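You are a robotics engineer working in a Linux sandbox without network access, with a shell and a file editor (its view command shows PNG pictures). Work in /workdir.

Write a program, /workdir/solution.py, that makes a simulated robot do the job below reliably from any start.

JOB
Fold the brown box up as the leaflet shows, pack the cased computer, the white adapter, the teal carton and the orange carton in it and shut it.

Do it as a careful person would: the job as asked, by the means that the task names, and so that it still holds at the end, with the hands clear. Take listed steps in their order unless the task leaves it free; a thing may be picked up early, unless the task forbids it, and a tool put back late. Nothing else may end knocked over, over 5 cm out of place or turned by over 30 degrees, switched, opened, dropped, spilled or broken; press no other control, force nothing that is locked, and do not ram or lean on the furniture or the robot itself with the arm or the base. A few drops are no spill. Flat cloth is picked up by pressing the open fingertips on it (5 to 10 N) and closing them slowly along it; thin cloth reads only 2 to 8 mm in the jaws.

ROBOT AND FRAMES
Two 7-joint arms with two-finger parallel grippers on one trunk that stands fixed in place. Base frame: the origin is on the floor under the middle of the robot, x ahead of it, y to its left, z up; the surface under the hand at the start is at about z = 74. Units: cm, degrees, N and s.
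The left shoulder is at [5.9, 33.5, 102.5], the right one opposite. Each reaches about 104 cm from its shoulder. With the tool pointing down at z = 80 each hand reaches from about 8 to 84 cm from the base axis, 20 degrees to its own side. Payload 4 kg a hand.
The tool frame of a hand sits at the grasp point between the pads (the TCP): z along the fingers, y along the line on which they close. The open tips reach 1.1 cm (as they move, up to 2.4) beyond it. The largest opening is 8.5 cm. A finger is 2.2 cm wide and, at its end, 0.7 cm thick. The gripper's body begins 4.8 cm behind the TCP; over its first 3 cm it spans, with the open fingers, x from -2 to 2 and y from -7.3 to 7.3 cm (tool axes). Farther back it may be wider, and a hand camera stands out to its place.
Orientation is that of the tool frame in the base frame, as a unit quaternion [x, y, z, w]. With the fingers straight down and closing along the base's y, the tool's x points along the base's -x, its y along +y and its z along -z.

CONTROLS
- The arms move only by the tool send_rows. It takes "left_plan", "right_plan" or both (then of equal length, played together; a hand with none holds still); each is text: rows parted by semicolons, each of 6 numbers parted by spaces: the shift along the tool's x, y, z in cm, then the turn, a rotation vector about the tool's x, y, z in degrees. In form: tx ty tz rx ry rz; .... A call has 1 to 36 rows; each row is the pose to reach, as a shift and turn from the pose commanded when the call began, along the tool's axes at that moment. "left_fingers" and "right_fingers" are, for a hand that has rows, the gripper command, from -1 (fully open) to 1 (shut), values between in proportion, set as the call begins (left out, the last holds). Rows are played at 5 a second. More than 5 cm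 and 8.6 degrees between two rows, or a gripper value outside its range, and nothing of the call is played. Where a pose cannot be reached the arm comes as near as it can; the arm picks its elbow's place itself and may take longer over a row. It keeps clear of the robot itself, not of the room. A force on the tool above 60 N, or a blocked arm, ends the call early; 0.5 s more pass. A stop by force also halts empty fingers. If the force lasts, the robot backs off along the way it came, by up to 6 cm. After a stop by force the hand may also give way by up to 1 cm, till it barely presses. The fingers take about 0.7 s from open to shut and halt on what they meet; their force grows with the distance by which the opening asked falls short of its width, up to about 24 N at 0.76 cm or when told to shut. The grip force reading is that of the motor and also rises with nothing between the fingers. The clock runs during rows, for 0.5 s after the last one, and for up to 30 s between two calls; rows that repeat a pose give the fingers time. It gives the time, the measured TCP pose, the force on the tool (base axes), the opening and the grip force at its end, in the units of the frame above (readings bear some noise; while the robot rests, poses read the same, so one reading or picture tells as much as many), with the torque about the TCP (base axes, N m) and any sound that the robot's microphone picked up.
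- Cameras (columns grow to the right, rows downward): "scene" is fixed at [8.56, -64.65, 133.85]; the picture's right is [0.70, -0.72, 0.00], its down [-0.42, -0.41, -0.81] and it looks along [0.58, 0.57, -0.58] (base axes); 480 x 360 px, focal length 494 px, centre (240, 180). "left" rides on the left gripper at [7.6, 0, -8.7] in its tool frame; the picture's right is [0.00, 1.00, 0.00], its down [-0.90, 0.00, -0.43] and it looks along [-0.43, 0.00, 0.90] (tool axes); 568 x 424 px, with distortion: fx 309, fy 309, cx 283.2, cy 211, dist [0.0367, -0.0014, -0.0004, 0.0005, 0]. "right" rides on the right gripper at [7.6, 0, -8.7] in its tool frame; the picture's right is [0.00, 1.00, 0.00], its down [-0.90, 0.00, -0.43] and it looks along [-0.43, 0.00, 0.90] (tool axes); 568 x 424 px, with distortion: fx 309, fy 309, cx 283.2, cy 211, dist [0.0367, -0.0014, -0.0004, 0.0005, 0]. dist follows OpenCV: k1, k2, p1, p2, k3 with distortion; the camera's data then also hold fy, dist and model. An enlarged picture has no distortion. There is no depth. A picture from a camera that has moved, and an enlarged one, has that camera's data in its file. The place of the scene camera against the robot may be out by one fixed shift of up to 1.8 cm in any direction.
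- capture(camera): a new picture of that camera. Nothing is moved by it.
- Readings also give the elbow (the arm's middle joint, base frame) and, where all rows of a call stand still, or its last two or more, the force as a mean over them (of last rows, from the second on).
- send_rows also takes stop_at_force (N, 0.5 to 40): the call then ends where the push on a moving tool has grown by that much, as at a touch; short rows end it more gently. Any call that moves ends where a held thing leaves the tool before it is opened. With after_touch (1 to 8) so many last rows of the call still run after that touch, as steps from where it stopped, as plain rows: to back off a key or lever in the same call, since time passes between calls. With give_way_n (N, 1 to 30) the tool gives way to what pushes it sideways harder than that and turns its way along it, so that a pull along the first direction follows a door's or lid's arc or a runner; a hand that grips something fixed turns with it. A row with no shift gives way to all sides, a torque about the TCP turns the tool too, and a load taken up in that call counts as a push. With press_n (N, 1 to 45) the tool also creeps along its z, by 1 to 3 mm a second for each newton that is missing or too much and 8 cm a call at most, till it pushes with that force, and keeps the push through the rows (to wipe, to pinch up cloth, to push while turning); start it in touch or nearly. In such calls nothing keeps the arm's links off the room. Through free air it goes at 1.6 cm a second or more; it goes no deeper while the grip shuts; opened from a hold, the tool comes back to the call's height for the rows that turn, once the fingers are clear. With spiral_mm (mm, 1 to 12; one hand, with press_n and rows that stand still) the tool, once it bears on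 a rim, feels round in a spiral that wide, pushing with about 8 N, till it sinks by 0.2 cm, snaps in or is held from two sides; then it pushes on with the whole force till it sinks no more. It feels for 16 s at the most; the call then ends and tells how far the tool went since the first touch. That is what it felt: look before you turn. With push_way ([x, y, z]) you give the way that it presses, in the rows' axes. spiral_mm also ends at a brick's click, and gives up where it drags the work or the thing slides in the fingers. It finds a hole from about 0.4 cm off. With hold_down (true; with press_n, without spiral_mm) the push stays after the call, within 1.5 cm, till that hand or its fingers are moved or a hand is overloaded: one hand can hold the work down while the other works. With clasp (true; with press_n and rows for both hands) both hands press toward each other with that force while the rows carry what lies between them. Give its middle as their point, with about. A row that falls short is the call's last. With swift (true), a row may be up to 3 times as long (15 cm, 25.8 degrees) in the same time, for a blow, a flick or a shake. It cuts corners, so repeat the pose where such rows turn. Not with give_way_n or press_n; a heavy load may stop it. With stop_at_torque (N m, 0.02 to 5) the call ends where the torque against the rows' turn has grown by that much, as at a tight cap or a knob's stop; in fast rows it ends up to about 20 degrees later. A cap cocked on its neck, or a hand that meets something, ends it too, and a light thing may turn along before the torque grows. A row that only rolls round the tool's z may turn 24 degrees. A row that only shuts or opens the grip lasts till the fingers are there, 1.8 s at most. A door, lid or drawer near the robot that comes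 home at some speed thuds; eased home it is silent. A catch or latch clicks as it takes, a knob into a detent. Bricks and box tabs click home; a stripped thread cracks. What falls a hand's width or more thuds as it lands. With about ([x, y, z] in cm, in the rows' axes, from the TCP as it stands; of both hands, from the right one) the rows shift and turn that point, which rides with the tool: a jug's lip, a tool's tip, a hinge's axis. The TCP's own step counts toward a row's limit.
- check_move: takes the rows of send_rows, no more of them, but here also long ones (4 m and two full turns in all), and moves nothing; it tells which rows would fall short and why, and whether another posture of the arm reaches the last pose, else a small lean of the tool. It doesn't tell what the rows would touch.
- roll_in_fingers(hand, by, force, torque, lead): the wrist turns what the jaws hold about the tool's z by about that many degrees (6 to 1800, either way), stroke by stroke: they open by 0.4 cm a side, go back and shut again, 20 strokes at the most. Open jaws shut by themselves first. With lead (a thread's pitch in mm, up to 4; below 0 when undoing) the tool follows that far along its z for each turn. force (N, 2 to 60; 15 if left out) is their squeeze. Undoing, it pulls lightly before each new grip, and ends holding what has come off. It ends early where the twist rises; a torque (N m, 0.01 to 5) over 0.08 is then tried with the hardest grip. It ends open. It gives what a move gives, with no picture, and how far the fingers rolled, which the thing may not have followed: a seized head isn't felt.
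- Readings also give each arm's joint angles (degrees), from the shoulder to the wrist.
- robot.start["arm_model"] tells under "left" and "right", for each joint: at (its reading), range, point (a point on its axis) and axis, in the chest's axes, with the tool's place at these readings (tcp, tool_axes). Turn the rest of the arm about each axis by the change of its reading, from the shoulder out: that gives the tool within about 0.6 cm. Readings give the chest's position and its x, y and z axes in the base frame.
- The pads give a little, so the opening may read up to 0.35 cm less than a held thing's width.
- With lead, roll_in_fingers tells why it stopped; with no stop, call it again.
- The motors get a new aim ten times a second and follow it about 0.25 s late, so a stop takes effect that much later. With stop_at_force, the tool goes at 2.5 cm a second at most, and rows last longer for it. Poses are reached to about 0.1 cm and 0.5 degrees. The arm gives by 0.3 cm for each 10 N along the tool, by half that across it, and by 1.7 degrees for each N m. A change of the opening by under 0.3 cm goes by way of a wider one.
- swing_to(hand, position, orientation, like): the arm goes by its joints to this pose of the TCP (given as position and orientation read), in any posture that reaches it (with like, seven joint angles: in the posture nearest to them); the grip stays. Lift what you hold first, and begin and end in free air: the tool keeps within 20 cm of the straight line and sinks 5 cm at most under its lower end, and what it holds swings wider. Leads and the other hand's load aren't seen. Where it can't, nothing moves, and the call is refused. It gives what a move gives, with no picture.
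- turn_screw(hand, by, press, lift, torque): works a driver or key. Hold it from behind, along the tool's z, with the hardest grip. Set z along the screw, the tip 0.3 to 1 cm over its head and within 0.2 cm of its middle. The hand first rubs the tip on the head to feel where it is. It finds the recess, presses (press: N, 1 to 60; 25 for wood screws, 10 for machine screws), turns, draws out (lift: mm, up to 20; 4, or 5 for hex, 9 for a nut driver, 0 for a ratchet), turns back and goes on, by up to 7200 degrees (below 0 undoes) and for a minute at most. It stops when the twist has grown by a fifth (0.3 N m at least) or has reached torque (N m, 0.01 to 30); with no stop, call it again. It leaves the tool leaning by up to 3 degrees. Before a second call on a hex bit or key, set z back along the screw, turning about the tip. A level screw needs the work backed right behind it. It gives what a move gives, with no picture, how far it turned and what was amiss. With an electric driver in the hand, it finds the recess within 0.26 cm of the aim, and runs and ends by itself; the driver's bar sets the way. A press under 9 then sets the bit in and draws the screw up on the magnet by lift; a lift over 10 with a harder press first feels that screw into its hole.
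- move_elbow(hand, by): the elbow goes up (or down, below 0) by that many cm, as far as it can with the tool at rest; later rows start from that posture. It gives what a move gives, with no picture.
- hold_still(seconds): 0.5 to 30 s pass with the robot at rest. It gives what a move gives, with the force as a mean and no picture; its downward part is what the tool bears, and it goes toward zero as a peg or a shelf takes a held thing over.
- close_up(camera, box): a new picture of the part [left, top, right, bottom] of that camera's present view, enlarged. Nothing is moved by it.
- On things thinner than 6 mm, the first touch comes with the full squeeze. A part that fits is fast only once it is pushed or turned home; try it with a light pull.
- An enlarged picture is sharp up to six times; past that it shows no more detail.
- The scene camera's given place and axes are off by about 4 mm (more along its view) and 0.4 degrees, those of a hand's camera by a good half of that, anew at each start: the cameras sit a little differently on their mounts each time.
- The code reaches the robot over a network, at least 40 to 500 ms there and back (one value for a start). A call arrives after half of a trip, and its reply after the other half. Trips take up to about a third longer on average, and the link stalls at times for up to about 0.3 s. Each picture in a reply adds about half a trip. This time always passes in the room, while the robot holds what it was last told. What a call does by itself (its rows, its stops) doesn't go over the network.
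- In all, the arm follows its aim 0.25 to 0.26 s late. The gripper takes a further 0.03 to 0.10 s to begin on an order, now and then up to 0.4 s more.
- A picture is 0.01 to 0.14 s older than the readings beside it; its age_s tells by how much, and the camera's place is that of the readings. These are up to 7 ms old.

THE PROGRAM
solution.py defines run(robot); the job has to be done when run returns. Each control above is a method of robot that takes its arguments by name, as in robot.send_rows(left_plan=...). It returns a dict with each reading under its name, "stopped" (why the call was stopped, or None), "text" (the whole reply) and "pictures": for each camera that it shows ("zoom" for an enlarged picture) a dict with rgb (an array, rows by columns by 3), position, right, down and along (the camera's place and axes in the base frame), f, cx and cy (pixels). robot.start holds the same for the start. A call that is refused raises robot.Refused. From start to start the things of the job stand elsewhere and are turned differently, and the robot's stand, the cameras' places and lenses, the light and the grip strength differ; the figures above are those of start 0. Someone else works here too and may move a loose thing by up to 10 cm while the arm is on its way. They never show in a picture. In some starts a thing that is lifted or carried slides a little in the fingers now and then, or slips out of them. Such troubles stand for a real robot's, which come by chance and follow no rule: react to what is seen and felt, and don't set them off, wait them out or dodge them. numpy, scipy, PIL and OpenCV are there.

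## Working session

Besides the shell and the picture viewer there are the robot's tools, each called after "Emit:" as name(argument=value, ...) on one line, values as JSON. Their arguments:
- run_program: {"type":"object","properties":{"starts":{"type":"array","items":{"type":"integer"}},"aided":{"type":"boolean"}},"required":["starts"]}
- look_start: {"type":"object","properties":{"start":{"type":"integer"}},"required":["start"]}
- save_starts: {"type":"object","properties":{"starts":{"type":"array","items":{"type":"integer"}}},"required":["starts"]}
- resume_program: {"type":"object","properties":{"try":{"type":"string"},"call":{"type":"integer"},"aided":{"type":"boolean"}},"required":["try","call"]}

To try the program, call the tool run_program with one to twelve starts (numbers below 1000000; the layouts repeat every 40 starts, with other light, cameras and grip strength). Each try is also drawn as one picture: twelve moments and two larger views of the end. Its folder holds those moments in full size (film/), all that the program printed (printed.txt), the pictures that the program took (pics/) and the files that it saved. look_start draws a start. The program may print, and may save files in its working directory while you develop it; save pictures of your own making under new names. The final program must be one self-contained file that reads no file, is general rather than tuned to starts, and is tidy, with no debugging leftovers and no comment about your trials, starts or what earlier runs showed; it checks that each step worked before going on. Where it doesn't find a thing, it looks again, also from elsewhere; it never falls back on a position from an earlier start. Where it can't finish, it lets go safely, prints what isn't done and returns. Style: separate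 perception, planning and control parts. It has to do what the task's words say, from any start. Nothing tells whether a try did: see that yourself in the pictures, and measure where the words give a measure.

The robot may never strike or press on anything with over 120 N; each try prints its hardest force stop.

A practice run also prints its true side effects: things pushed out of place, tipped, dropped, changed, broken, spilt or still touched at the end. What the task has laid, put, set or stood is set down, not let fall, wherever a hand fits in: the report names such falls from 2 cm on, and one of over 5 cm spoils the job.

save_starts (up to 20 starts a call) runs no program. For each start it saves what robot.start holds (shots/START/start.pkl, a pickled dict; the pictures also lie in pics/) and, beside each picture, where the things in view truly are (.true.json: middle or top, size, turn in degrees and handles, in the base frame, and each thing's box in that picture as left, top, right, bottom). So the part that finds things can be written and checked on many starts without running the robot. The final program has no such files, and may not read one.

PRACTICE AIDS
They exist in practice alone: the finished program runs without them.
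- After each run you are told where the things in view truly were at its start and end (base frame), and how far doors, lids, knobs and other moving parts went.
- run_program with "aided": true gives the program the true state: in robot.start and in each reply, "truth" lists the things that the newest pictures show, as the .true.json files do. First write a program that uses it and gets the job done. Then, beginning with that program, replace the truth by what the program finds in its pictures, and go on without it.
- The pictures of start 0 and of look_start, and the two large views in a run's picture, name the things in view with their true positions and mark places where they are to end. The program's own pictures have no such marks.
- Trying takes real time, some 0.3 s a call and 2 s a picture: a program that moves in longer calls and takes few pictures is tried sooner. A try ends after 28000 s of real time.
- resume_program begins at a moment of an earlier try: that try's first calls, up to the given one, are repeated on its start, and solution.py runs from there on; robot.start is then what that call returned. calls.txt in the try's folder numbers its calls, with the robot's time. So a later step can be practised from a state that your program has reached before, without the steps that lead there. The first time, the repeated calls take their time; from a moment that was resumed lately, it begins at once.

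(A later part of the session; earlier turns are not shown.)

```bash
cd /workdir; cat src/a_base.py src/c_plan.py src/d_ctl.py
```

```text
"""Fold the brown box from its flat blank, pack four things into it and shut it.

Units are cm, degrees, N and s.  A pose is a pair (TCP position, 3 x 3 tool axes).
The box frame has its origin under the middle of the box's floor, with y toward the
lid, z up and x along the hinge of the lid (toward the robot, once the blank is lined up).
"""
import re
from collections import namedtuple
from contextlib import suppress

import cv2
import numpy as np
from scipy.optimize import least_squares
from scipy.spatial.transform import Rotation

# ======================================================================================
# Geometry: the robot, the box and the things to pack
# ======================================================================================

X, Y, UP = np.eye(3)
TABLE = 74.0
HANDS = ('left', 'right')
SHOULDER = {'left': np.array([5.9, 33.5, 102.5]), 'right': np.array([5.9, -33.5, 102.5])}
POSTURE = {'left': [-8, 21, -27, 90, 10, 71, -21], 'right': [-6, 34, -43, 82, 23, 73, -39]}
REACH = 70.3                         # from the shoulder to the wrist, with some bend left
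WRIST = np.array([0, 0, -31.07])     # this and the next two are in the tool frame
CAMERA = np.array([7.6, 0, -8.7])
TIP = np.array([0, 0, 2.33])         # the end of the shut fingers
OPEN = 8.5

CARD = 0.27                          # thickness of the card
HALF_X, HALF_Y = 9.65, 7.4           # from the middle of the floor to its creases
WALL = 4.11                          # height of the walls, crease to crease
LID, LID_HALF_X = 13.8, 9.2
WING, FLAP = 3.25, 3.27

# Colours are ranges of (light, red, blue); see `shades`.
BLACK = ((0.0, 0.25), (-0.18, 0.1), (-0.45, 0.08))
GREY = ((0.0, 0.75), (-0.06, 0.08), (-0.25, 0.04))
WHITE = ((0.6, 3.0), (-0.035, 0.05), (-0.04, 0.03))
TEAL = ((0.2, 1.5), (-0.5, -0.11), (-0.02, 0.1))
ORANGE = ((0.7, 1.6), (0.1, 0.5), (-0.4, -0.055))
DARK_ORANGE = ((0.2, 0.75), (0.135, 0.6), (-0.5, -0.06))
BROWN = ((0.55, 1.6), (0.04, 0.115), (-0.13, -0.045))
GREEN = ((0.3, 1.4), (-0.13, -0.055), (-0.085, -0.02))

# spot: the thing's place in the box; across: the size that is gripped when it goes in;
# heading: where the hand's camera then points.
Item = namedtuple('Item', 'name size spot across heading colours')
ITEMS = (
    Item('cased computer', (8.4, 5.4, 2.7), (-3.6, 2.1), 1, 180, (BLACK, GREY)),
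    Item('white adapter', (6.2, 4.0, 2.5), (4.7, 2.9), 1, 180, (WHITE,)),
    Item('teal carton', (7.4, 3.8, 2.4), (4.1, -2.7), 1, 180, (TEAL,)),
    Item('orange carton', (4.6, 4.0, 2.2), (-4.0, -3.2), 0, -90, (ORANGE, DARK_ORANGE)),
)


class Trouble(Exception):
    """A step did not work."""


def sind(angle):
    return np.sin(np.radians(angle))


def cosd(angle):
    return np.cos(np.radians(angle))


def wrap(angle, period=360):
    return (angle + period / 2) % period - period / 2


def bearing(vector):
    return np.degrees(np.arctan2(vector[1], vector[0]))


def level(heading):
    return np.array([cosd(heading), sind(heading), 0.0])


def turn(axis, angle):
    return Rotation.from_rotvec(np.asarray(axis, float) * np.radians(angle)).as_matrix()


def tilt(lean, toward):
    """The turn that leans a hand's wrist over by `lean`, toward a heading."""
    return turn(np.cross(UP, level(toward)), lean)


def hand_axes(heading, lean=0, toward=0):
    """Tool axes with the fingers down and the camera on the side `heading`, then leaned."""
    x = level(heading)
    return tilt(lean, toward) @ np.stack([x, np.cross(x, UP), -UP], 1)


def blend(a, b, share):
    step = Rotation.from_matrix(a[1].T @ b[1]).as_rotvec() * share
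    return a[0] + (b[0] - a[0]) * share, a[1] @ Rotation.from_rotvec(step).as_matrix()


def raised(pose, height):
    return pose[0] + UP * height, pose[1]


class Frame:
    """An upright frame that lies on the table."""

    def __init__(self, x, y, yaw):
        self.state = np.array([x, y, yaw], float)
        self.origin = np.array([x, y, TABLE])
        self.yaw = yaw
        self.axes = turn(UP, yaw)

    def world(self, points):
        return self.origin + np.asarray(points, float) @ self.axes.T

    def local(self, points):
        return (np.asarray(points, float) - self.origin) @ self.axes

    def pose(self, point, axes, part=TIP):
        """The pose that has the tool's point `part` at `point`; all given in this frame."""
        axes = self.axes @ axes
        return self.world(point) - axes @ part, axes

    def offset_to(self, other):
        step = other.state - self.state
        return np.array([step[0], step[1], wrap(step[2])])

    def moved(self, step):
        return Frame(*(self.state + step))


def slab(outline, low=0.0, high=CARD):
    """The corners of a convex solid with upright sides."""
    return np.array([(x, y, z) for z in (low, high) for x, y in outline], float)


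def block(half_x, y0, y1, low=0.0, high=CARD):
    return slab([(-half_x, y0), (half_x, y0), (half_x, y1), (-half_x, y1)], low, high)


def both_sides(solid):
    return [solid, solid * (-1, 1, 1)]


def cuboid(size):
    return block(size[0] / 2, -size[1] / 2, size[1] / 2, 0, size[2])


SIDES = (both_sides(slab([(9.65, -7.1), (13.77, -7.1), (13.77, 7.06), (9.65, 7.06)]))
         + both_sides(slab([(9.95, -7.1), (13.6, -7.1), (13.6, -10.4), (12.6, -12.45), (9.95, -12.45)]))
         + both_sides(slab([(9.95, 7.06), (13.55, 7.06), (13.55, 9.95), (12.6, 11.9), (9.95, 11.9)])))
FRONT = ([block(9.8, -11.51, -7.4), slab([(9.35, -11.51), (9.15, -16.2), (-9.15, -16.2), (-9.35, -11.51)])]
         + both_sides(slab([(3.6, -16.2), (7.1, -16.2), (7.1, -16.5), (3.6, -16.5)])))
BACK = [block(9.8, 7.4, 11.51), block(9.3, 11.51, 25.31)]
WINGS = both_sides(slab([(9.3, 12.0), (10.4, 12.65), (11.5, 13.8), (12.2, 15.0), (12.5, 15.8),
                         (12.5, 23.4), (9.3, 24.62)]))
LID_FLAP = [slab([(8.7, 25.31), (7.57, 28.58), (-7.57, 28.58), (-8.7, 25.31)])]
FLOOR = [block(9.65, -7.4, 7.4)]
TRAY = [block(9.8, -7.55, 7.3, 0, 4.25)]

# What the box looks like at each stage: `solids` have edges in known places, while
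# `unsure` are spaces somewhere within which sprung-back flaps may stand.
Shape = namedtuple('Shape', 'solids unsure')
LOOSE_SIDES = both_sides(slab([(5, -12.6), (12, -12.6), (12, 12), (5, 12)], 0, 4.3))
LOOSE_EARS = [block(9.8, 5, 9, 0, 4.3)]
LOOSE_WINGS = both_sides(slab([(8, 12), (10.5, 12), (10.5, 24.7), (8, 24.7)], 0, 3.5))
LOOSE_FLAP = [block(8.7, 25.3, 28.2, 0, 3.3)]
FLAT = Shape(FLOOR + SIDES + FRONT + BACK + WINGS + LID_FLAP, [])
SIDES_UP = Shape(FLOOR + FRONT + BACK + WINGS + LID_FLAP, LOOSE_SIDES)
FRONT_UP = Shape(BACK + WINGS + LID_FLAP, [block(11, -16.5, 9, 0, 4.3), block(9.8, -15, -5, 0, 9)])
TRAY_MADE = Shape(TRAY + BACK + WINGS + LID_FLAP, LOOSE_EARS)
FLAP_UP = Shape(TRAY + BACK + WINGS, LOOSE_EARS + LOOSE_FLAP)
ONE_WING_UP = Shape(TRAY + BACK + WINGS[:1], LOOSE_EARS + LOOSE_FLAP + LOOSE_WINGS[1:])
WINGS_UP = Shape(TRAY + BACK, LOOSE_EARS + LOOSE_FLAP + LOOSE_WINGS)
LID_UP = Shape(TRAY, [block(10.3, 5, 27, 0, 9)])
SHUT = Shape([block(9.8, -7.55, 7.55, 0, 4.3)], [])


# ======================================================================================
# Planning
# ======================================================================================

ROOM = Frame(0, 0, 0)
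PARKED = ROOM.pose((54, 34, 26), hand_axes(0, 20, 180))      # for the left hand
Grasp = namedtuple('Grasp', 'cost pose width opening')
Obstacle = namedtuple('Obstacle', 'frame corners')


def finger_length(opening):
    """How far the fingertips reach beyond the TCP; they swing forward as they close."""
    return 1.1 + 0.89 * (np.sqrt(5.7 ** 2 - (opening / 2 - 0.5) ** 2) - np.sqrt(5.7 ** 2 - 3.75 ** 2))


def pad_edge(axes, way, opening):
    """The middle of the end of the gripping pad that lies toward `way` (tool frame)."""
    return np.array([0, np.sign(axes[:, 1] @ way) * opening / 2, finger_length(opening)])


def tip_edge(axes, way):
    """The outer edge of the shut fingertips that lies toward `way` (tool frame)."""
    return TIP + Y * np.sign(axes[:, 1] @ way) * 0.65


def dip(axes):
    """How far a corner of a leaning fingertip is below the middle of its end."""
    return 1.1 * abs(axes[2, 0])


def resting(point, axes):
    """Where the middle of the shut fingertips is when their lowest corner is as high as `point`."""
    return np.asarray(point, float) + UP * (dip(axes) + 0.65 * abs(axes[2, 1]))


def camera_at(frame, eye, axes):
    return frame.pose(eye, axes, CAMERA)


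def reaches(hand, pose):
    return np.linalg.norm(pose[0] + pose[1] @ WRIST - SHOULDER[hand]) < REACH


def leaned_to_reach(box, hand, point, axes, toward=None):
    """The axes, leaned (toward the shoulder, unless told) just enough to get the tips to `point`."""
    if toward is None:
        toward = bearing(box.local(SHOULDER[hand]) - point)
    for lean in range(50):
        if reaches(hand, box.pose(point, tilt(lean, toward) @ axes)):
            return tilt(lean, toward) @ axes
    raise Trouble(f'the box is out of reach of the {hand} hand')


def hand_balls(pose, opening):
    """Centres and radii of balls that fill the hand, its camera and the wrist."""
    end, half = finger_length(opening), opening / 2
    side = [(0, half + 0.2, end - 1, 1.15), (0, half + 0.4, end - 3, 1.3), (0, 0.8 * half + 1.4, end - 5, 2),
            (0, 0.5 * half + 2.8, end - 7, 2.2), (0, 4.2 + 0.2 * half, -6.4, 2.2), (6, 2.5, -16, 2.8)]
    middle = [(0, 0, -7, 3.9), (0, 0, -10, 4.2), (7.6, 0, -9.6, 3.2)]
    middle += [(0, 0, z, 4.7) for z in (-14, -18, -22, -26.5, -31)]
    balls = np.concatenate([side, np.multiply(side, (1, -1, 1, 1)), middle])
    return balls[:, :3] @ pose[1].T + pose[0], balls[:, 3]


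def gap_between(balls, others):
    return (np.linalg.norm(balls[0][:, None] - others[0], axis=2) - balls[1][:, None] - others[1]).min()


def gap_to(balls, obstacles):
    gaps = [10.0]
    for frame, corners in obstacles:
        centres = frame.local(balls[0])
        nearest = np.clip(centres, corners.min(0), corners.max(0))
        gaps.append((np.linalg.norm(centres - nearest, axis=1) - balls[1]).min())
    return min(gaps)


def gap_to_leaflet(balls, mat):
    """The leaflet leans back from about the far edge of the mat; the fingers don't count."""
    centres, radii = balls
    gaps = (mat.far - 2 - centres[:, 0]) * cosd(25) + (centres[:, 2] - TABLE) * sind(25) - radii
    return gaps[radii >= 2].min()


def tray_walls(box):
    walls = both_sides(slab([(9.5, -7.55), (9.8, 7.3)], 0, 4.3))
    walls += [block(9.8, -7.55, -6.55, 0, 4.4), block(9.8, 6.8, 7.3, 0, 4.1)]
    return [Obstacle(box, wall) for wall in walls]


def working_distance(mat):
    """How far from the robot the box is worked on.

    Its near flaps lie well on the mat or well over the table's edge, lest a finger take an
    edge of those for that of the card.
    """
    return mat.near + (5.5 if mat.near > 42 else 15)


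def folding_place(mat, places):
    """Where the blank is folded: square to the robot, within reach and clear of the things."""
    edge = min([place.world(cuboid(item.size))[:, 1].min() for item, place in places.items()] + [mat.left])
    return Frame(working_distance(mat), np.clip(edge - 20.5, -29.0, max(-20.0, mat.right + 27)), 180)


def closing_place(mat):
    """Where the lid is worked on: in the middle, so that both hands get at both ends of the box."""
    return Frame(working_distance(mat), np.interp(working_distance(mat), (50, 58), (-8, -5)), 180)


def drag_stroke(box, goal):
    """Frames for one stroke of dragging. The card lags behind the fingers, so a stroke overshoots."""
    step = box.offset_to(goal)
    size = max(np.hypot(*step[:2]), abs(step[2]) / 2.8, 0.5)
    share = min(1.06 + 0.35 / size, 12 / size)
    times = [*np.linspace(0, 1, 2 + int(share * size / 0.7)), 1, 1]
    return [box.moved(share * step * (t, t, t ** 1.5)) for t in times]


def grasp_pose(place, floor, axes, width):
    """The pose that grips a thing standing at `place`; `axes` are given in the room."""
    return place.origin + UP * (floor + 1.5) - axes[:, 2] * (finger_length(width) - 0.6), axes


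def best_grasp(hand, item, place, floor, obstacles, mat, for_tray):
    """The least awkward grasp. One that is to go into the tray is upright and across a set way."""
    outward = bearing(place.origin - SHOULDER[hand])
    ways = [item.across] if for_tray else [way for way in (0, 1) if item.size[way] < 7]
    leans = [(0, 0)] if for_tray else [(a, b) for a in range(-40, 41, 4) for b in range(-10, 11, 5)]
    found = []
    for way in ways:
        width = item.size[way]
        upright = hand_axes(outward + wrap(place.yaw + 90 * (1 - way) - outward, 180))
        for pitch, roll in leans:
            pose = grasp_pose(place, floor, upright @ turn(Y, pitch) @ turn(X, roll), width)
            if not (reaches(hand, pose) and reaches(hand, raised(pose, 7))):
                continue
            for play in (2.6, 1.6, 1.0):
                opening = min(OPEN, width + play)
                balls = hand_balls(pose, opening)
                cost = (abs(pitch) + 4 * abs(roll) + width + 4 * (2.6 - play)
                        + 80 * max(0, 0.1 - gap_to(balls, obstacles)) + 6 * max(0, 1 - gap_to_leaflet(balls, mat)))
                found.append(Grasp(cost, pose, width, opening))
    return min(found, key=lambda grasp: grasp.cost, default=None)


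def handover_spot(box, obstacles):
    """A free spot in front of the tray that both hands reach."""
    spots = [box.world((x, y, 0)) for x in (2, -2, 4, -6) for y in (-14, -16)]
    return max(spots, key=lambda spot: min(6.3, gap_to((spot[None], np.zeros(1)), obstacles)))


def in_tray(box, place):
    return np.all(np.abs(box.local(place.origin)[:2]) < (HALF_X, HALF_Y))


def misplacement(box, item, place):
    """How far the corners of a thing are from where they belong in the tray."""
    shift = np.abs(box.local(place.origin)[:2] - item.spot).max()
    period = 180 if item.size[0] - item.size[1] > 1 else 90
    return shift + item.size[0] / 2 * sind(abs(wrap(place.yaw - box.yaw, period)))


def flap_arc(radius, angle):
    """A point on the outer face of a flap that stands at `angle`: (outward from its crease, up)."""
    half = CARD / 2
    return radius * cosd(angle) + half * sind(angle), half + radius * sind(angle) - half * cosd(angle)


def ear_push(side, end, angle):
    """The place (x, y) and heading of the shut fingertips that fold an ear in by `angle`.

    At first they turn with the ear, to meet it with their straight flank. Their tapered back
    would push high up, tip the side inward and so jam the ear on the floor.
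    """
    stand = 80                                            # a folded side springs back to this
    up_side = np.array([side * cosd(stand), 0, sind(stand)])
    inward = np.array([-side * sind(stand), 0, cosd(stand)])
    along = cosd(angle) * end * Y + sind(angle) * inward
    normal = sind(angle) * end * Y - cosd(angle) * inward
    twist = np.clip(angle - 8, 0, 60)
    half_fingers = 1.1 * abs(cosd(angle - twist)) + 0.9 * abs(sind(angle - twist))
    point = np.array([HALF_X * side, 7.1 * end, 0]) + 2.6 * up_side + 3.3 * along
    return (point + normal * (CARD / 2 + half_fingers))[:2], 180 + side * end * twist


def lid_chord(box, radius, angle, lean):
    """The pose with the fingertips on the line along which back wall and lid stand at `angle`."""
    return box.pose((0, HALF_Y + radius * cosd(angle), CARD / 2 + radius * sind(angle)), hand_axes(180, lean, 90))


def tuck_point(lid, flap, standoff=0.0):
    """A point (y, z) on the outer face of the lid's flap; the lid is open by `lid` degrees."""
    hang, out = flap - lid, CARD / 2 + standoff
    return (HALF_Y - LID * cosd(lid) - 2 * cosd(hang) - out * sind(hang),
            CARD / 2 + WALL + LID * sind(lid) - 2 * sind(hang) + out * cosd(hang))


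def astride_hinge(box, lid, back=0.0):
    """The open hand with one pad behind the back wall and the other on the lid, open by `lid` degrees."""
    axes = hand_axes(180, lid + 7, 90)
    return box.pose((0, HALF_Y + CARD / 2 + back, 3.3), axes, pad_edge(axes, Y, OPEN))


# ======================================================================================
# Control
# ======================================================================================

class Slipped(Trouble):
    """What a hand held has left its fingers."""


class FellShort(Trouble):
    """An arm could not get to a pose."""


class Rig:
    """Moves the hands through poses given in the room, and reads them."""

    def __init__(self, robot):
        self.robot = robot
        self.reply = robot.start
        self.aim = {hand: self.pose(hand) for hand in HANDS}
        self.cameras = {hand: Camera() for hand in HANDS}
        self.holding = set()         # hands that have to keep up their push through other moves

    def call(self, name, **arguments):
        try:
            reply = getattr(self.robot, name)(**arguments)
        except self.robot.Refused as refusal:
            raise Trouble(f'{name} was refused: {refusal}') from refusal
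        if 'left_position' in reply:
            self.reply = reply
        return reply

    def pose(self, hand):
        return (np.array(self.reply[hand + '_position'], float),
                Rotation.from_quat(self.reply[hand + '_orientation']).as_matrix())

    def point(self, hand, part=TIP):
        position, axes = self.pose(hand)
        return position + axes @ part

    def force(self, hand):
        return np.array(self.reply.get(hand + '_mean force', self.reply[hand + '_ft_force']), float)

    def opening(self, hand):
        return float(np.clip(self.reply[hand + '_opening'], 0, OPEN))

    def trim(self, hand):
        """Count further moves from where the free hand really is, which takes out its standing error."""
        self.aim[hand] = self.pose(hand)

    def look(self, hand):
        return View(self.call('capture', camera=hand)['pictures'][hand], self.cameras[hand])

    def swing(self, hand, pose):
        self.call('swing_to', hand=hand, position=pose[0].tolist(), like=POSTURE[hand],
                  orientation=Rotation.from_matrix(pose[1]).as_quat().tolist())
        self.trim(hand)

    def unwind(self, hand):
        """High over the table: if the arm has turned its elbow or wrist over, swing it back."""
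        joints = self.reply[hand + '_joint angles']
        if abs(joints[0]) > 80 or abs(joints[2]) > 120 or min(joints[1], joints[5]) < -5:
            with suppress(Trouble):
                self.swing(hand, self.aim[hand])

    def rows(self, paths, step):
        """Each hand's path, cut into equally many steps that are short enough to be played."""
        rows = {hand: [self.aim[hand]] for hand in paths}
        for index in range(max(map(len, paths.values()))):
            legs = {hand: (rows[hand][-1], path[min(index, len(path) - 1)]) for hand, path in paths.items()}
            count = max(max(np.linalg.norm(b[0] - a[0]) / step,
                            np.degrees(Rotation.from_matrix(a[1].T @ b[1]).magnitude()) / 8.3)
                        for a, b in legs.values())
            count = max(1, int(np.ceil(count)))
            for hand, (a, b) in legs.items():
                rows[hand] += [blend(a, b, (i + 1) / count) for i in range(count)]
        return [dict(zip(rows, row)) for row in zip(*rows.values())][1:]

    def plan_text(self, hand, rows):
        position, axes = self.aim[hand]
        steps = [np.r_[(row[hand][0] - position) @ axes,
                       np.degrees(Rotation.from_matrix(axes.T @ row[hand][1]).as_rotvec())] for row in rows]
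        return '; '.join(' '.join(f'{value:.3f}' for value in step) for step in steps)

    def play(self, paths, openings=None, step=4.5, touch=None, carrying=False):
        """Run the paths of one or both hands. False if a touch of `touch` newtons ended them."""
        paths = {**{hand: [self.aim[hand]] for hand in self.holding}, **paths}
        rows = self.rows(paths, step)
        for row in rows:
            if gap_between(*[hand_balls(row.get(hand, self.aim[hand]), self.opening(hand)) for hand in HANDS]) < -1:
                raise Trouble('the hands would meet')
        options = {hand + '_fingers': 1 - 2 * opening / OPEN for hand, opening in (openings or {}).items()}
        if touch:
            options['stop_at_force'] = touch
        for _ in range(12):
            plans = {hand + '_plan': self.plan_text(hand, rows[:36]) for hand in paths}
            reply = self.call('send_rows', **plans, **options)
            why = reply['stopped'] or ('out of reach' if 'out of reach' in reply['text'] else None)
            if why is None:
                self.aim.update(rows[:36][-1])
                rows = rows[36:]
                if not rows:
                    return True
                continue
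            for hand in paths:
                self.trim(hand)
            if touch and 'as was asked' in why:
                return False
            row = min(int(re.search(r'row (\d+)|$', reply['text']).group(1) or 1), len(rows))
            if why == 'out of reach':
                if max(np.linalg.norm(rows[row - 1][hand][0] - self.aim[hand][0]) for hand in paths) > 1:
                    raise FellShort('an arm fell short of a pose')
                if row == len(rows):
                    return True
            elif 'left the tool' not in why:
                raise Trouble(f'a move ended early: {why}')
            elif carrying:
                raise Slipped('a thing slipped out of the fingers')
            else:                    # card that slides off a pad is taken for a lost thing; the move goes on
                row = max(0, row - 2)
            rows = self.rows({hand: [later[hand] for later in rows[row:]] for hand in paths}, step)
        raise Trouble('a move was stopped again and again')

    def move(self, hand, path, opening=None, rest=0, **options):
        """Move one hand along a pose or a list of them, then keep the last for `rest` seconds."""
        path = path if isinstance(path, list) else [path]
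        openings = None if opening is None else {hand: opening}
        return self.play({hand: path + path[-1:] * round(rest * 5)}, openings, **options)

    def approach(self, hand, path, opening=None):
        """Move to a pose just short of contact, and come to rest there exactly."""
        self.move(hand, path, opening, rest=0.4)
        self.trim(hand)

    def grip(self, hand, opening):
        self.move(hand, self.aim[hand], opening, rest=0.4)
        return self.opening(hand)

    def press(self, hand, pose, force):
        """Hold something down with the shut fingertips, which touch it at `pose`."""
        self.approach(hand, [raised(pose, height) for height in (5, 3, 1.6, 1.2)], 0)
        self.move(hand, [raised(pose, height) for height in (0.6, 0.2, -0.1, -0.3, -0.5)], rest=0.4)
        for wanted in (0.65 * force, force, force, force, force):
            felt = self.force(hand)
            if felt[2] > 0.9 * force and np.hypot(*felt[:2]) < 4:
                break
            position, axes = self.aim[hand]
            give = np.clip((felt - UP * wanted) / (16, 16, 22), -0.9, 0.9)
            self.move(hand, (position + give, axes), rest=0.4)
        self.holding.add(hand)
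        if self.force(hand)[2] < 0.6 * force:
            raise Trouble('there is nothing under the fingers to hold down')

    def lift(self, hand, height):
        """Take off any push, then raise the fingertips straight up to this height over the table."""
        self.holding.discard(hand)
        here = self.pose(hand)
        rise = max(0.7, TABLE + height - self.point(hand)[2])
        self.move(hand, [blend(self.aim[hand], here, 0.5), here, raised(here, 0.7), raised(here, rise)], rest=0.2)
        self.trim(hand)
```

```bash
cd /workdir; sed -n 1,420p src/e_job.py
```

```text
# ======================================================================================
# The job, step by step
# ======================================================================================

class Flap:
    """A flap that lies flat, as one pad of the open right or left hand works on it.

    Its places are (outward from the crease, up, along the crease), for the end of that pad.
    """

    def __init__(self, job, hand, crease, outward, length, axes):
        self.rig, self.box, self.hand = job.rig, job.box, hand
        self.crease, self.outward = np.array(crease, float), outward
        self.length, self.axes = length, axes

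    def part(self):
        return pad_edge(self.axes, self.outward, OPEN)

    def at(self, out, up, along=0.0):
        point = self.crease + self.outward * out + UP * (up + dip(self.axes)) + np.cross(UP, self.outward) * along
        return self.box.pose(point, self.axes, self.part())

    def go(self, places, **options):
        """Move through these places; gives the force on the hand in the box frame."""
        self.rig.move(self.hand, [self.at(*place) for place in places], OPEN, **options)
        return self.rig.force(self.hand) @ self.box.axes

    def catch(self, force, curve, sink=0.1):
        """Press the pad on the cut edge and bend the flap up along `curve`. True if it came along."""
        edge, out = self.length, self.length - force / 15
        self.rig.approach(self.hand, [self.at(edge + 0.9, 3), self.at(edge + 0.9, 1.2)], OPEN)
        felt = self.go([(edge + 0.9, 0.6), (edge + 0.9, 0.2), (edge + 0.8, -sink), (edge + 0.5, -sink)], rest=0.4)
        for _ in range(3):
            if felt[2] > 2.5:
                break
            sink += 0.13
            felt = self.go([(edge + 0.5, -sink)], rest=0.4)
        felt = self.go([(edge + 0.1, -sink), ((edge + out) / 2, -sink), (out, -sink)], rest=0.4)
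        for _ in range(4):
            push = felt @ self.outward - 0.5 * max(felt[2], 0)
            met = (self.box.local(self.rig.point(self.hand, self.part())) - self.crease) @ self.outward
            if push > 0.85 * force or met < edge - 1.2:
                break
            out -= min((force - push) / 12, 0.8)
            felt = self.go([(out, -sink)], rest=0.4)
        if push < 0.4 * force:       # the pad has come down on the card, or slid over its edge
            self.go([(out, 1.2)])
            self.crease += self.outward * 0.3
            return False
        self.crease += self.outward * np.clip(met + 0.1 - edge, -1.0, 0.6)
        return self.go([(place - 0.1 - (met - out), up) for place, up in curve]) @ self.outward > 2

    def fold_over(self, force, angle, radius, dwell, along):
        """Bend the flap up till a finger gets under it, then hold it well past upright, for it to set."""
        edge = self.length
        curve = [(edge * cosd(a), edge * sind(a)) for a in range(3, 34, 3)]
        self.go([(edge + 0.9, 7)])
        for _ in range(6):
            caught = self.catch(force, curve)
            self.go([curve[-1], (edge + 0.9, curve[-1][1])])
            if caught:
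                break
        else:
            return False
        self.go([(edge + 0.9, 0.3), (edge + 0.5, 0.1)]
                + [(edge * cosd(a) - 0.45, max(0.1, edge * sind(a) - 1.0)) for a in (10, 20, 28, 36, 44, 52, 60)])
        over = [(*flap_arc(radius, a), along * min(1, (a - 60) / 40)) for a in [*range(70, angle, 10), angle]]
        held = np.linalg.norm(self.go(over, rest=0.4)) > 2
        if held:
            self.go(over[-1:], rest=dwell)
        self.go([(*flap_arc(radius + 0.2, a), along) for a in (125, 100)] + [(1, edge + 0.5, along), (1.5, 8, along)])
        return held


def patch(xs, ys, zs):
    return np.array([(x, y, z) for x in xs for y in ys for z in zs], float)


class Job:
    def __init__(self, robot):
        self.rig = Rig(robot)
        self.mat = None
        self.box = None
        self.shape = FLAT
        self.places = {}             # where each thing was last seen
        self.carrier = None          # the hand that has a thing in it
        self.fallen = set()          # things that have slipped and not been set down since
        self.pin = None              # the point of the box that the left hand last held down

    # ---- looking ---------------------------------------------------------------------

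    def overview(self, first=False):
        """Find the mat and the blank from high up; gives the views that show them."""
        rig = self.rig
        for x, y in ((42, -5), (50, -5), (44, 8), (48, -9)):
            poses = {hand: camera_at(ROOM, (x, y + offset, 52), hand_axes(0, 35, 180))
                     for hand, offset in (('left', 17), ('right', -17))}
            if first:
                for hand in HANDS:
                    rig.swing(hand, poses[hand])
            rig.play({hand: [poses[hand]] * 3 for hand in HANDS}, dict.fromkeys(HANDS, 0))
            views = [rig.look(hand) for hand in HANDS]
            self.mat = self.mat or find_mat(views)
            rough = search_box(views, FLAT)
            self.box = rough and fit_box(views, rough, FLAT)
            if self.mat and self.box:
                return views
        raise Trouble('the blank was not found')

    def view_box(self, y, x=2, opening=0):
        """A view straight down from the right hand's camera, which stands over this point of the box."""
        self.rig.move('right', camera_at(self.box, (x, y, 31), hand_axes(180, 25, 0)), opening, rest=0.4)
        return self.rig.look('right')

    def measure(self, y, shape=None, opening=0):
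        """Look where the box is now; gives the view. A box that is held down can't have gone far."""
        self.shape = shape or self.shape
        pin = self.pin if 'left' in self.rig.holding else None
        for x, further in ((2, 0), (6, 3), (-1, 1)):
            view = self.view_box(y + further, x, opening)
            box = fit_box([view], self.box, self.shape, pin)
            if box is None and pin is None:
                rough = search_box([view], self.shape, self.box)
                box = rough and fit_box([view], rough, self.shape)
            if box:
                self.box = box
                return view
        if pin is None:
            raise Trouble('the box was lost from sight')
        return view

    def survey(self, items):
        """Find these things on the table with the left hand's camera; gives those not found."""
        mat, best = self.mat, dict.fromkeys(items, Sighting(None, 0.0))
        for x, y in ((4, 16), (13, 8), (-2, 24)):
            eye = (mat.near + x, max(mat.left - y, 0), 48)
            self.rig.move('left', camera_at(ROOM, eye, hand_axes(0, 35, 180)), OPEN, rest=0.4)
            view = self.rig.look('left')
            for item in items:
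                if best[item].score < 0.58:
                    seen = find_item(view, item, (mat.near - 3, mat.far + 10),
                                     (self.box.origin[1] - 10, mat.left + 3))
                    best[item] = max(best[item], seen, key=lambda sighting: sighting.score)
            if min(sighting.score for sighting in best.values()) >= 0.58:
                break
        self.rig.move('left', PARKED)
        self.rig.unwind('left')
        self.places.update({item: best[item].frame for item in items if best[item].score > 0.35})
        return [item for item in items if best[item].score <= 0.35]

    def find_near(self, view, item, point, radius, floor):
        seen = find_item(view, item, point[0] + np.array([-radius, radius]),
                         point[1] + np.array([-radius, radius]), floor)
        return seen.frame if seen.score > 0.45 else None

    # ---- the blank -------------------------------------------------------------------

    def drag(self, goal):
        """One stroke of dragging the blank toward `goal`, under a fingertip of each hand."""
        rig = self.rig
        spots = {'left': (0, -14, CARD), 'right': (-7.5, 23, CARD)}
        axes = {'left': hand_axes(0, 20, 120), 'right': hand_axes(0, 18, 200)}

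        def finger(hand, frame):
            return ROOM.pose(resting(frame.world(spots[hand]) - ROOM.origin, axes[hand]), axes[hand])

        rig.play({hand: [raised(finger(hand, self.box), 6)] for hand in HANDS}, dict.fromkeys(HANDS, 0))
        for hand in HANDS:
            rig.press(hand, finger(hand, self.box), 15)
        push = {hand: rig.aim[hand][0] - finger(hand, self.box)[0] for hand in HANDS}
        rig.play({hand: [(finger(hand, frame)[0] + push[hand], axes[hand]) for frame in drag_stroke(self.box, goal)]
                  for hand in HANDS})
        for hand in HANDS:
            rig.lift(hand, 6)

    def line_up(self):
        """Bring the blank to where it is folded."""
        self.overview(first=True)
        self.survey(ITEMS)
        goal = folding_place(self.mat, self.places)
        for stroke in range(10):
            self.drag(goal)
            views = self.overview()
            left = self.box.offset_to(goal)
            if max(np.hypot(*left[:2]) / 1.2, abs(left[2]) / 2.5) < max(1, stroke / 4):
                return self.calibrate(views)
        raise Trouble('the blank could not be lined up')

    def calibrate(self, views):
        """Views of the flat blank from several sides tell how the cameras really sit on the hands."""
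        views = views + [self.view_box(7, 4)]
        turned = leaned_to_reach(self.box, 'right', (4, 13, 18), hand_axes(90, 8, -90))
        self.rig.move('right', camera_at(self.box, (4, 21, 30), turned), rest=0.4)
        views.append(self.rig.look('right'))
        self.box = fit_box(views, self.box, FLAT, calibrate=True) or self.box

    def hold(self, x, y, force, top=CARD, toward=-90):
        """The left hand holds the box down at this point, leaning out of the right hand's way."""
        axes = leaned_to_reach(self.box, 'left', (x, y, top), hand_axes(toward, 32, toward))
        self.rig.move('left', self.box.pose((x, y, 10), axes), 0)
        self.rig.press('left', self.box.pose(resting((x, y, top), axes), axes), force)
        self.pin = (x, y, 0)

    def fold_sides(self):
        self.hold(0, -1.5, 27)
        self.measure(9)
        for side in (1, -1):
            for _ in range(3):
                axes = hand_axes(90, 5, 90 - 90 * side)
                self.rig.move('right', self.box.pose((11.5 * side, 6, 8), axes), OPEN)
                flap = Flap(self, 'right', (HALF_X * side, 0.5, 0), X * side, WALL, axes)
                held = flap.fold_over(12, 146, 3.0, 13, 3 * side)
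                view = self.measure(9, SIDES_UP)
                if held and card_share(view, self.box, patch([13.3 * side], range(-6, 7), [CARD])) < 0.5:
                    break
            else:
                raise Trouble('a side would not stay up')
        self.rig.lift('left', 8)

    def fold_ear(self, side, end):
        box = self.box

        def at(angle, height=1.5, clear=0.0):
            (x, y), heading = ear_push(side, end, angle)
            axes = leaned_to_reach(box, 'right', (12 * side, 10 * end, 2), hand_axes(heading))
            return box.pose((x + side * clear, y, height + dip(axes)), axes)

        self.rig.approach('right', at(-15, 6.5, 1.1), 0)
        self.rig.move('right', [at(-15, 4, 1.1), at(-15, 1.5, 1.1)]
                      + [at(angle) for angle in (-15, *range(0, 91, 8), *np.linspace(105, 148, 5))], rest=3)
        self.rig.move('right', [at(123), at(98, 4), at(98, 6.5)])

    def right_side_up(self, side):
        """Push a side upright again, as folding its ears has pulled it outward."""
        axes = leaned_to_reach(self.box, 'right', (12.5 * side, 3, 2.8), hand_axes(90))
        path = [(13.4, 6.5)] * 2 + [(13.4, 2.8), (12, 2.8), (11, 2.8)] + [(10.1, 2.8)] * 5 + [(11, 2.8), (12.5, 3), (12.5, 6.5)]
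        self.rig.move('right', [self.box.pose((x * side, 3, z), axes) for x, z in path])

    def fold_ears(self):
        self.hold(0, -14, 18)
        self.measure(3)
        for side in (-1, 1):
            ends = (1, -1)
            for _ in range(3):
                for end in ends:
                    self.fold_ear(side, end)
                self.right_side_up(side)
                view = self.measure(3)
                ends = [end for end in (1, -1) if card_share(view, self.box, patch(
                    [10.1 * side], np.linspace(9.5, 11, 6) * end, (2.2, 2.6, 3.0))) > 0.6]
                if not ends:
                    break
            else:
                raise Trouble('an ear would not stay in')
        self.rig.lift('left', 8)

    def raise_front(self):
        """The left hand gets a finger under the front wall and stands it up against the ears."""
        rig, box = self.rig, self.box
        axes = hand_axes(90, 30, 90)
        rig.move('right', box.pose((0, 2, 10), axes), 0)
        rig.press('right', box.pose(resting((0, 2, CARD), axes), axes), 25)
        for _ in range(3):
            flap = Flap(self, 'left', (0, -HALF_Y, 0), -Y, 8.8, hand_axes(180, 5, -90))
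            flap.go([(9.7, 7)])
            flap.catch(9, [(8.78, 0.3), (8.75, 0.7), (8.65, 1.3), (8.45, 2), (8.15, 2.6), (7.75, 3.2),
                           (7.2, 3.8), (6.5, 4.3)], sink=0)
            flap.go([(6.5, 4.3), (9.7, 4.3)])
            flap.axes = hand_axes(180, 27, -90)
            rig.approach('left', [flap.at(9.7, 3), flap.at(9.7, 2)])
            flap.go([(9.4, 0.3), (8.3, 0.3), (7.9, 1.2), (7.3, 2), (6.4, 2.4), (5.4, 1.5), (4.6, 0.5), (4.2, 0.5)],
                    step=0.6)
            arc = [flap_arc(*place) for place in ((3.9, 20), (3.7, 35), (3.5, 50), (3.4, 65), (3.3, 80), (3.3, 92))]
            held = flap.go(arc, step=0.5, rest=3)[1] < -1.5
            flap.go([(2, 3.6), (5, 4), (9, 6), (9, 10)])
            if held:
                return rig.lift('right', 8)
        raise Trouble('the front wall would not come up')

    def clamp_side(self):
        """The right hand holds the light tray in place by its near side."""
        axes = hand_axes(90, 25, 90)
        self.rig.approach('right', self.box.pose((10.1, -0.5, 7), axes), 3.5)
        self.rig.move('right', [self.box.pose((x, -0.5, 1.3), axes) for x in (10.1, HALF_X)])
        if not 0.1 < self.rig.grip('right', 0) < 0.7:
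            raise Trouble('the side of the tray is not between the fingers')
        self.rig.holding.add('right')

    def crease_front(self):
        """Press just beyond the top of the front wall till it lies on the ears, so that the crease there sets."""
        rig, box = self.rig, self.box
        axes = leaned_to_reach(box, 'left', (0, -4, 2), hand_axes(180), 0)

        def at(y, z):
            return box.pose((2, y, z + dip(axes)), axes)

        rig.approach('left', [at(-16, 11)] * 3 + [at(-16, 5)], 0)
        rig.move('left', [at(-11.5, 4.9), at(-9.5, 5.7), at(-8.2, 6.1)], step=1)
        rig.move('left', [at(-7.2, 6), at(-6.5, 5.6), at(-6.1, 5)], step=0.3)
        for y, z in ((-6.2, 4.2), (-6.3, 3.8), (-6.5, 3.4), (-6.9, 3.1)):
            rig.move('left', at(y, z), step=0.2, rest=0.6)
            if rig.point('left')[2] - TABLE - dip(axes) < 4.95:
                break
        rig.move('left', rig.aim['left'], rest=2)
        rig.move('left', [at(-6.4, 5.5), at(-9, 6.5), at(-13, 6.5)], step=1.5)

    def roll_front(self):
        """Take the inner wall by its end over the ears and down, without leaning on the ears."""
        box = self.box

        def at(y, z, lean):
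            axes = leaned_to_reach(box, 'left', (0, -4, 2), hand_axes(180, lean, -90), 0)
            return box.pose((2, y, z + dip(axes)), axes, tip_edge(axes, -Y))

        self.rig.approach('left', at(-13, 6.2, 45), 0)
        self.rig.move('left', [at(-9.3, 6.4, 45), at(-7.2, 6.6, 45)], step=1)
        for place in ((-5.5, 6.1, 40), (-4.8, 5.2, 35), (-4.9, 4.2, 28), (-5, 3, 20)):
            self.rig.move('left', at(*place), step=0.4)
        self.rig.move('left', at(-5.3, 1.9, 12), step=0.4, rest=2)
        self.rig.move('left', [at(-4.4, 3.5, 12), at(-4.6, 5.5, 20), at(-6, 8, 30), at(-13, 10, 45)])

    def pinch_front(self):
        """Stand the front wall up with one pad and squeeze the inner wall to it with the other.

        Toward the end the hand leans out, so that the inner pad lifts the tabs over the floor.
        """
        rig, box = self.rig, self.box

        def at(y, z, lean, opening):
            axes = leaned_to_reach(box, 'left', (0, -7, 2), hand_axes(180, lean, -90), 0)
            return box.pose((1, y, z + dip(axes)), axes, pad_edge(axes, -Y, max(opening, 1)))

        rig.approach('left', [at(-15, 9, 45, 4.5), at(-15, 2.6, 45, 4.5)], 4.5)
        rig.move('left', at(-7.55, 2.5, 45, 4.5), step=1)
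        for opening, z, lean in ((4.5, 2.3, 29), (4.1, 2, 18), (3.6, 1.5, 9), (3.2, 0.7, 0), (2.4, 0.6, 0),
                                 (1.7, 0.6, 3), (1, 0.6, 8), (0, 0.6, 13)):
            rig.move('left', at(-7.55, z, lean, opening), opening, rest=0.2)
        rig.move('left', rig.aim['left'], rest=1)
        rig.move('left', at(-7.55, 0.6, 0, 0), rest=2)
        for opening in (0.9, 1.25, 1.6, 3, 5.5):
            rig.grip('left', opening)
        rig.lift('left', 9)

    def seat_front(self):
        """Press on top of the doubled wall, which drives its tabs into the slots."""
        axes = leaned_to_reach(self.box, 'left', (0, -7, 4.4), hand_axes(180), 0)

        def at(z):
            return self.box.pose((0, -6.95, z + dip(axes)), axes)

        self.rig.approach('left', [at(9)] * 3 + [at(5.5)], 0)
        for z in (4.2, 3.8):
            self.rig.move('left', at(z), rest=0.4)
        seated = self.rig.force('left')[2] > 3 and self.rig.point('left')[2] - TABLE - dip(axes) < 4.8
        self.rig.move('left', [at(5), at(9)])
        return seated

    def front_stands(self):
        """Whether the front wall stays upright by itself."""
        self.rig.move('left', self.box.pose((0, -24, 14), hand_axes(180, 20, -60)))
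        view = self.measure(3, FRONT_UP)
        self.park('right')
        return card_share(view, self.box, patch(range(-7, 8), (-10.5, -11), [0])) < 0.3

    def lock_front(self):
        rig = self.rig
        self.measure(9, FRONT_UP)
        for attempt in range(4):
            self.clamp_side()
            if attempt == 0:
                self.crease_front()
                self.roll_front()
            self.pinch_front()
            rig.holding.discard('right')
            rig.grip('right', 3)
            rig.lift('right', 8)
            if self.front_stands() and self.seat_front():
                self.shape = TRAY_MADE
                return
        raise Trouble('the front wall would not lock')

    # ---- packing ---------------------------------------------------------------------

    def floor_under(self, item):
        return CARD if in_tray(self.box, self.places[item]) else 0.0

    def obstacles(self, item):
        others = [Obstacle(place, cuboid(other.size)) for other, place in self.places.items() if other != item]
        return others + tray_walls(self.box)

    def grasp_for(self, hand, item, for_tray):
        return best_grasp(hand, item, self.places[item], self.floor_under(item), self.obstacles(item),
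                          self.mat, for_tray)

    def fit_for_tray(self, item):
        """Whether the right hand can take the thing, as it lies, straight into the tray."""
        grasp = self.grasp_for('right', item, True)
        return grasp is not None and grasp.cost < 20 and self.places[item].origin[1] < 12

    def fetching_hand(self, item):
        """The hand that gets at the thing more easily. The right one keeps out of the left one's corner."""
        if self.floor_under(item):
            return 'right'
        grasps = {hand: self.grasp_for(hand, item, False)
                  for hand in (HANDS if self.places[item].origin[1] < 12 else ['left'])}
        return min(grasps, key=lambda hand: grasps[hand].cost if grasps[hand] else np.inf)

    def park(self, hand):
        here = self.rig.aim[hand]
        clear = raised(here, max(0, TABLE + 14 - here[0][2]))
        away = PARKED if hand == 'left' else camera_at(self.box, (2, 10, 31), hand_axes(180, 25, 0))
        if np.linalg.norm(away[0] - here[0]) > 1:
            self.rig.move(hand, [clear, away])
        self.rig.unwind(hand)

    def pick(self, hand, item, for_tray):
        """Look from just above the thing till two looks agree, then grip and lift it."""
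        rig = self.rig
```

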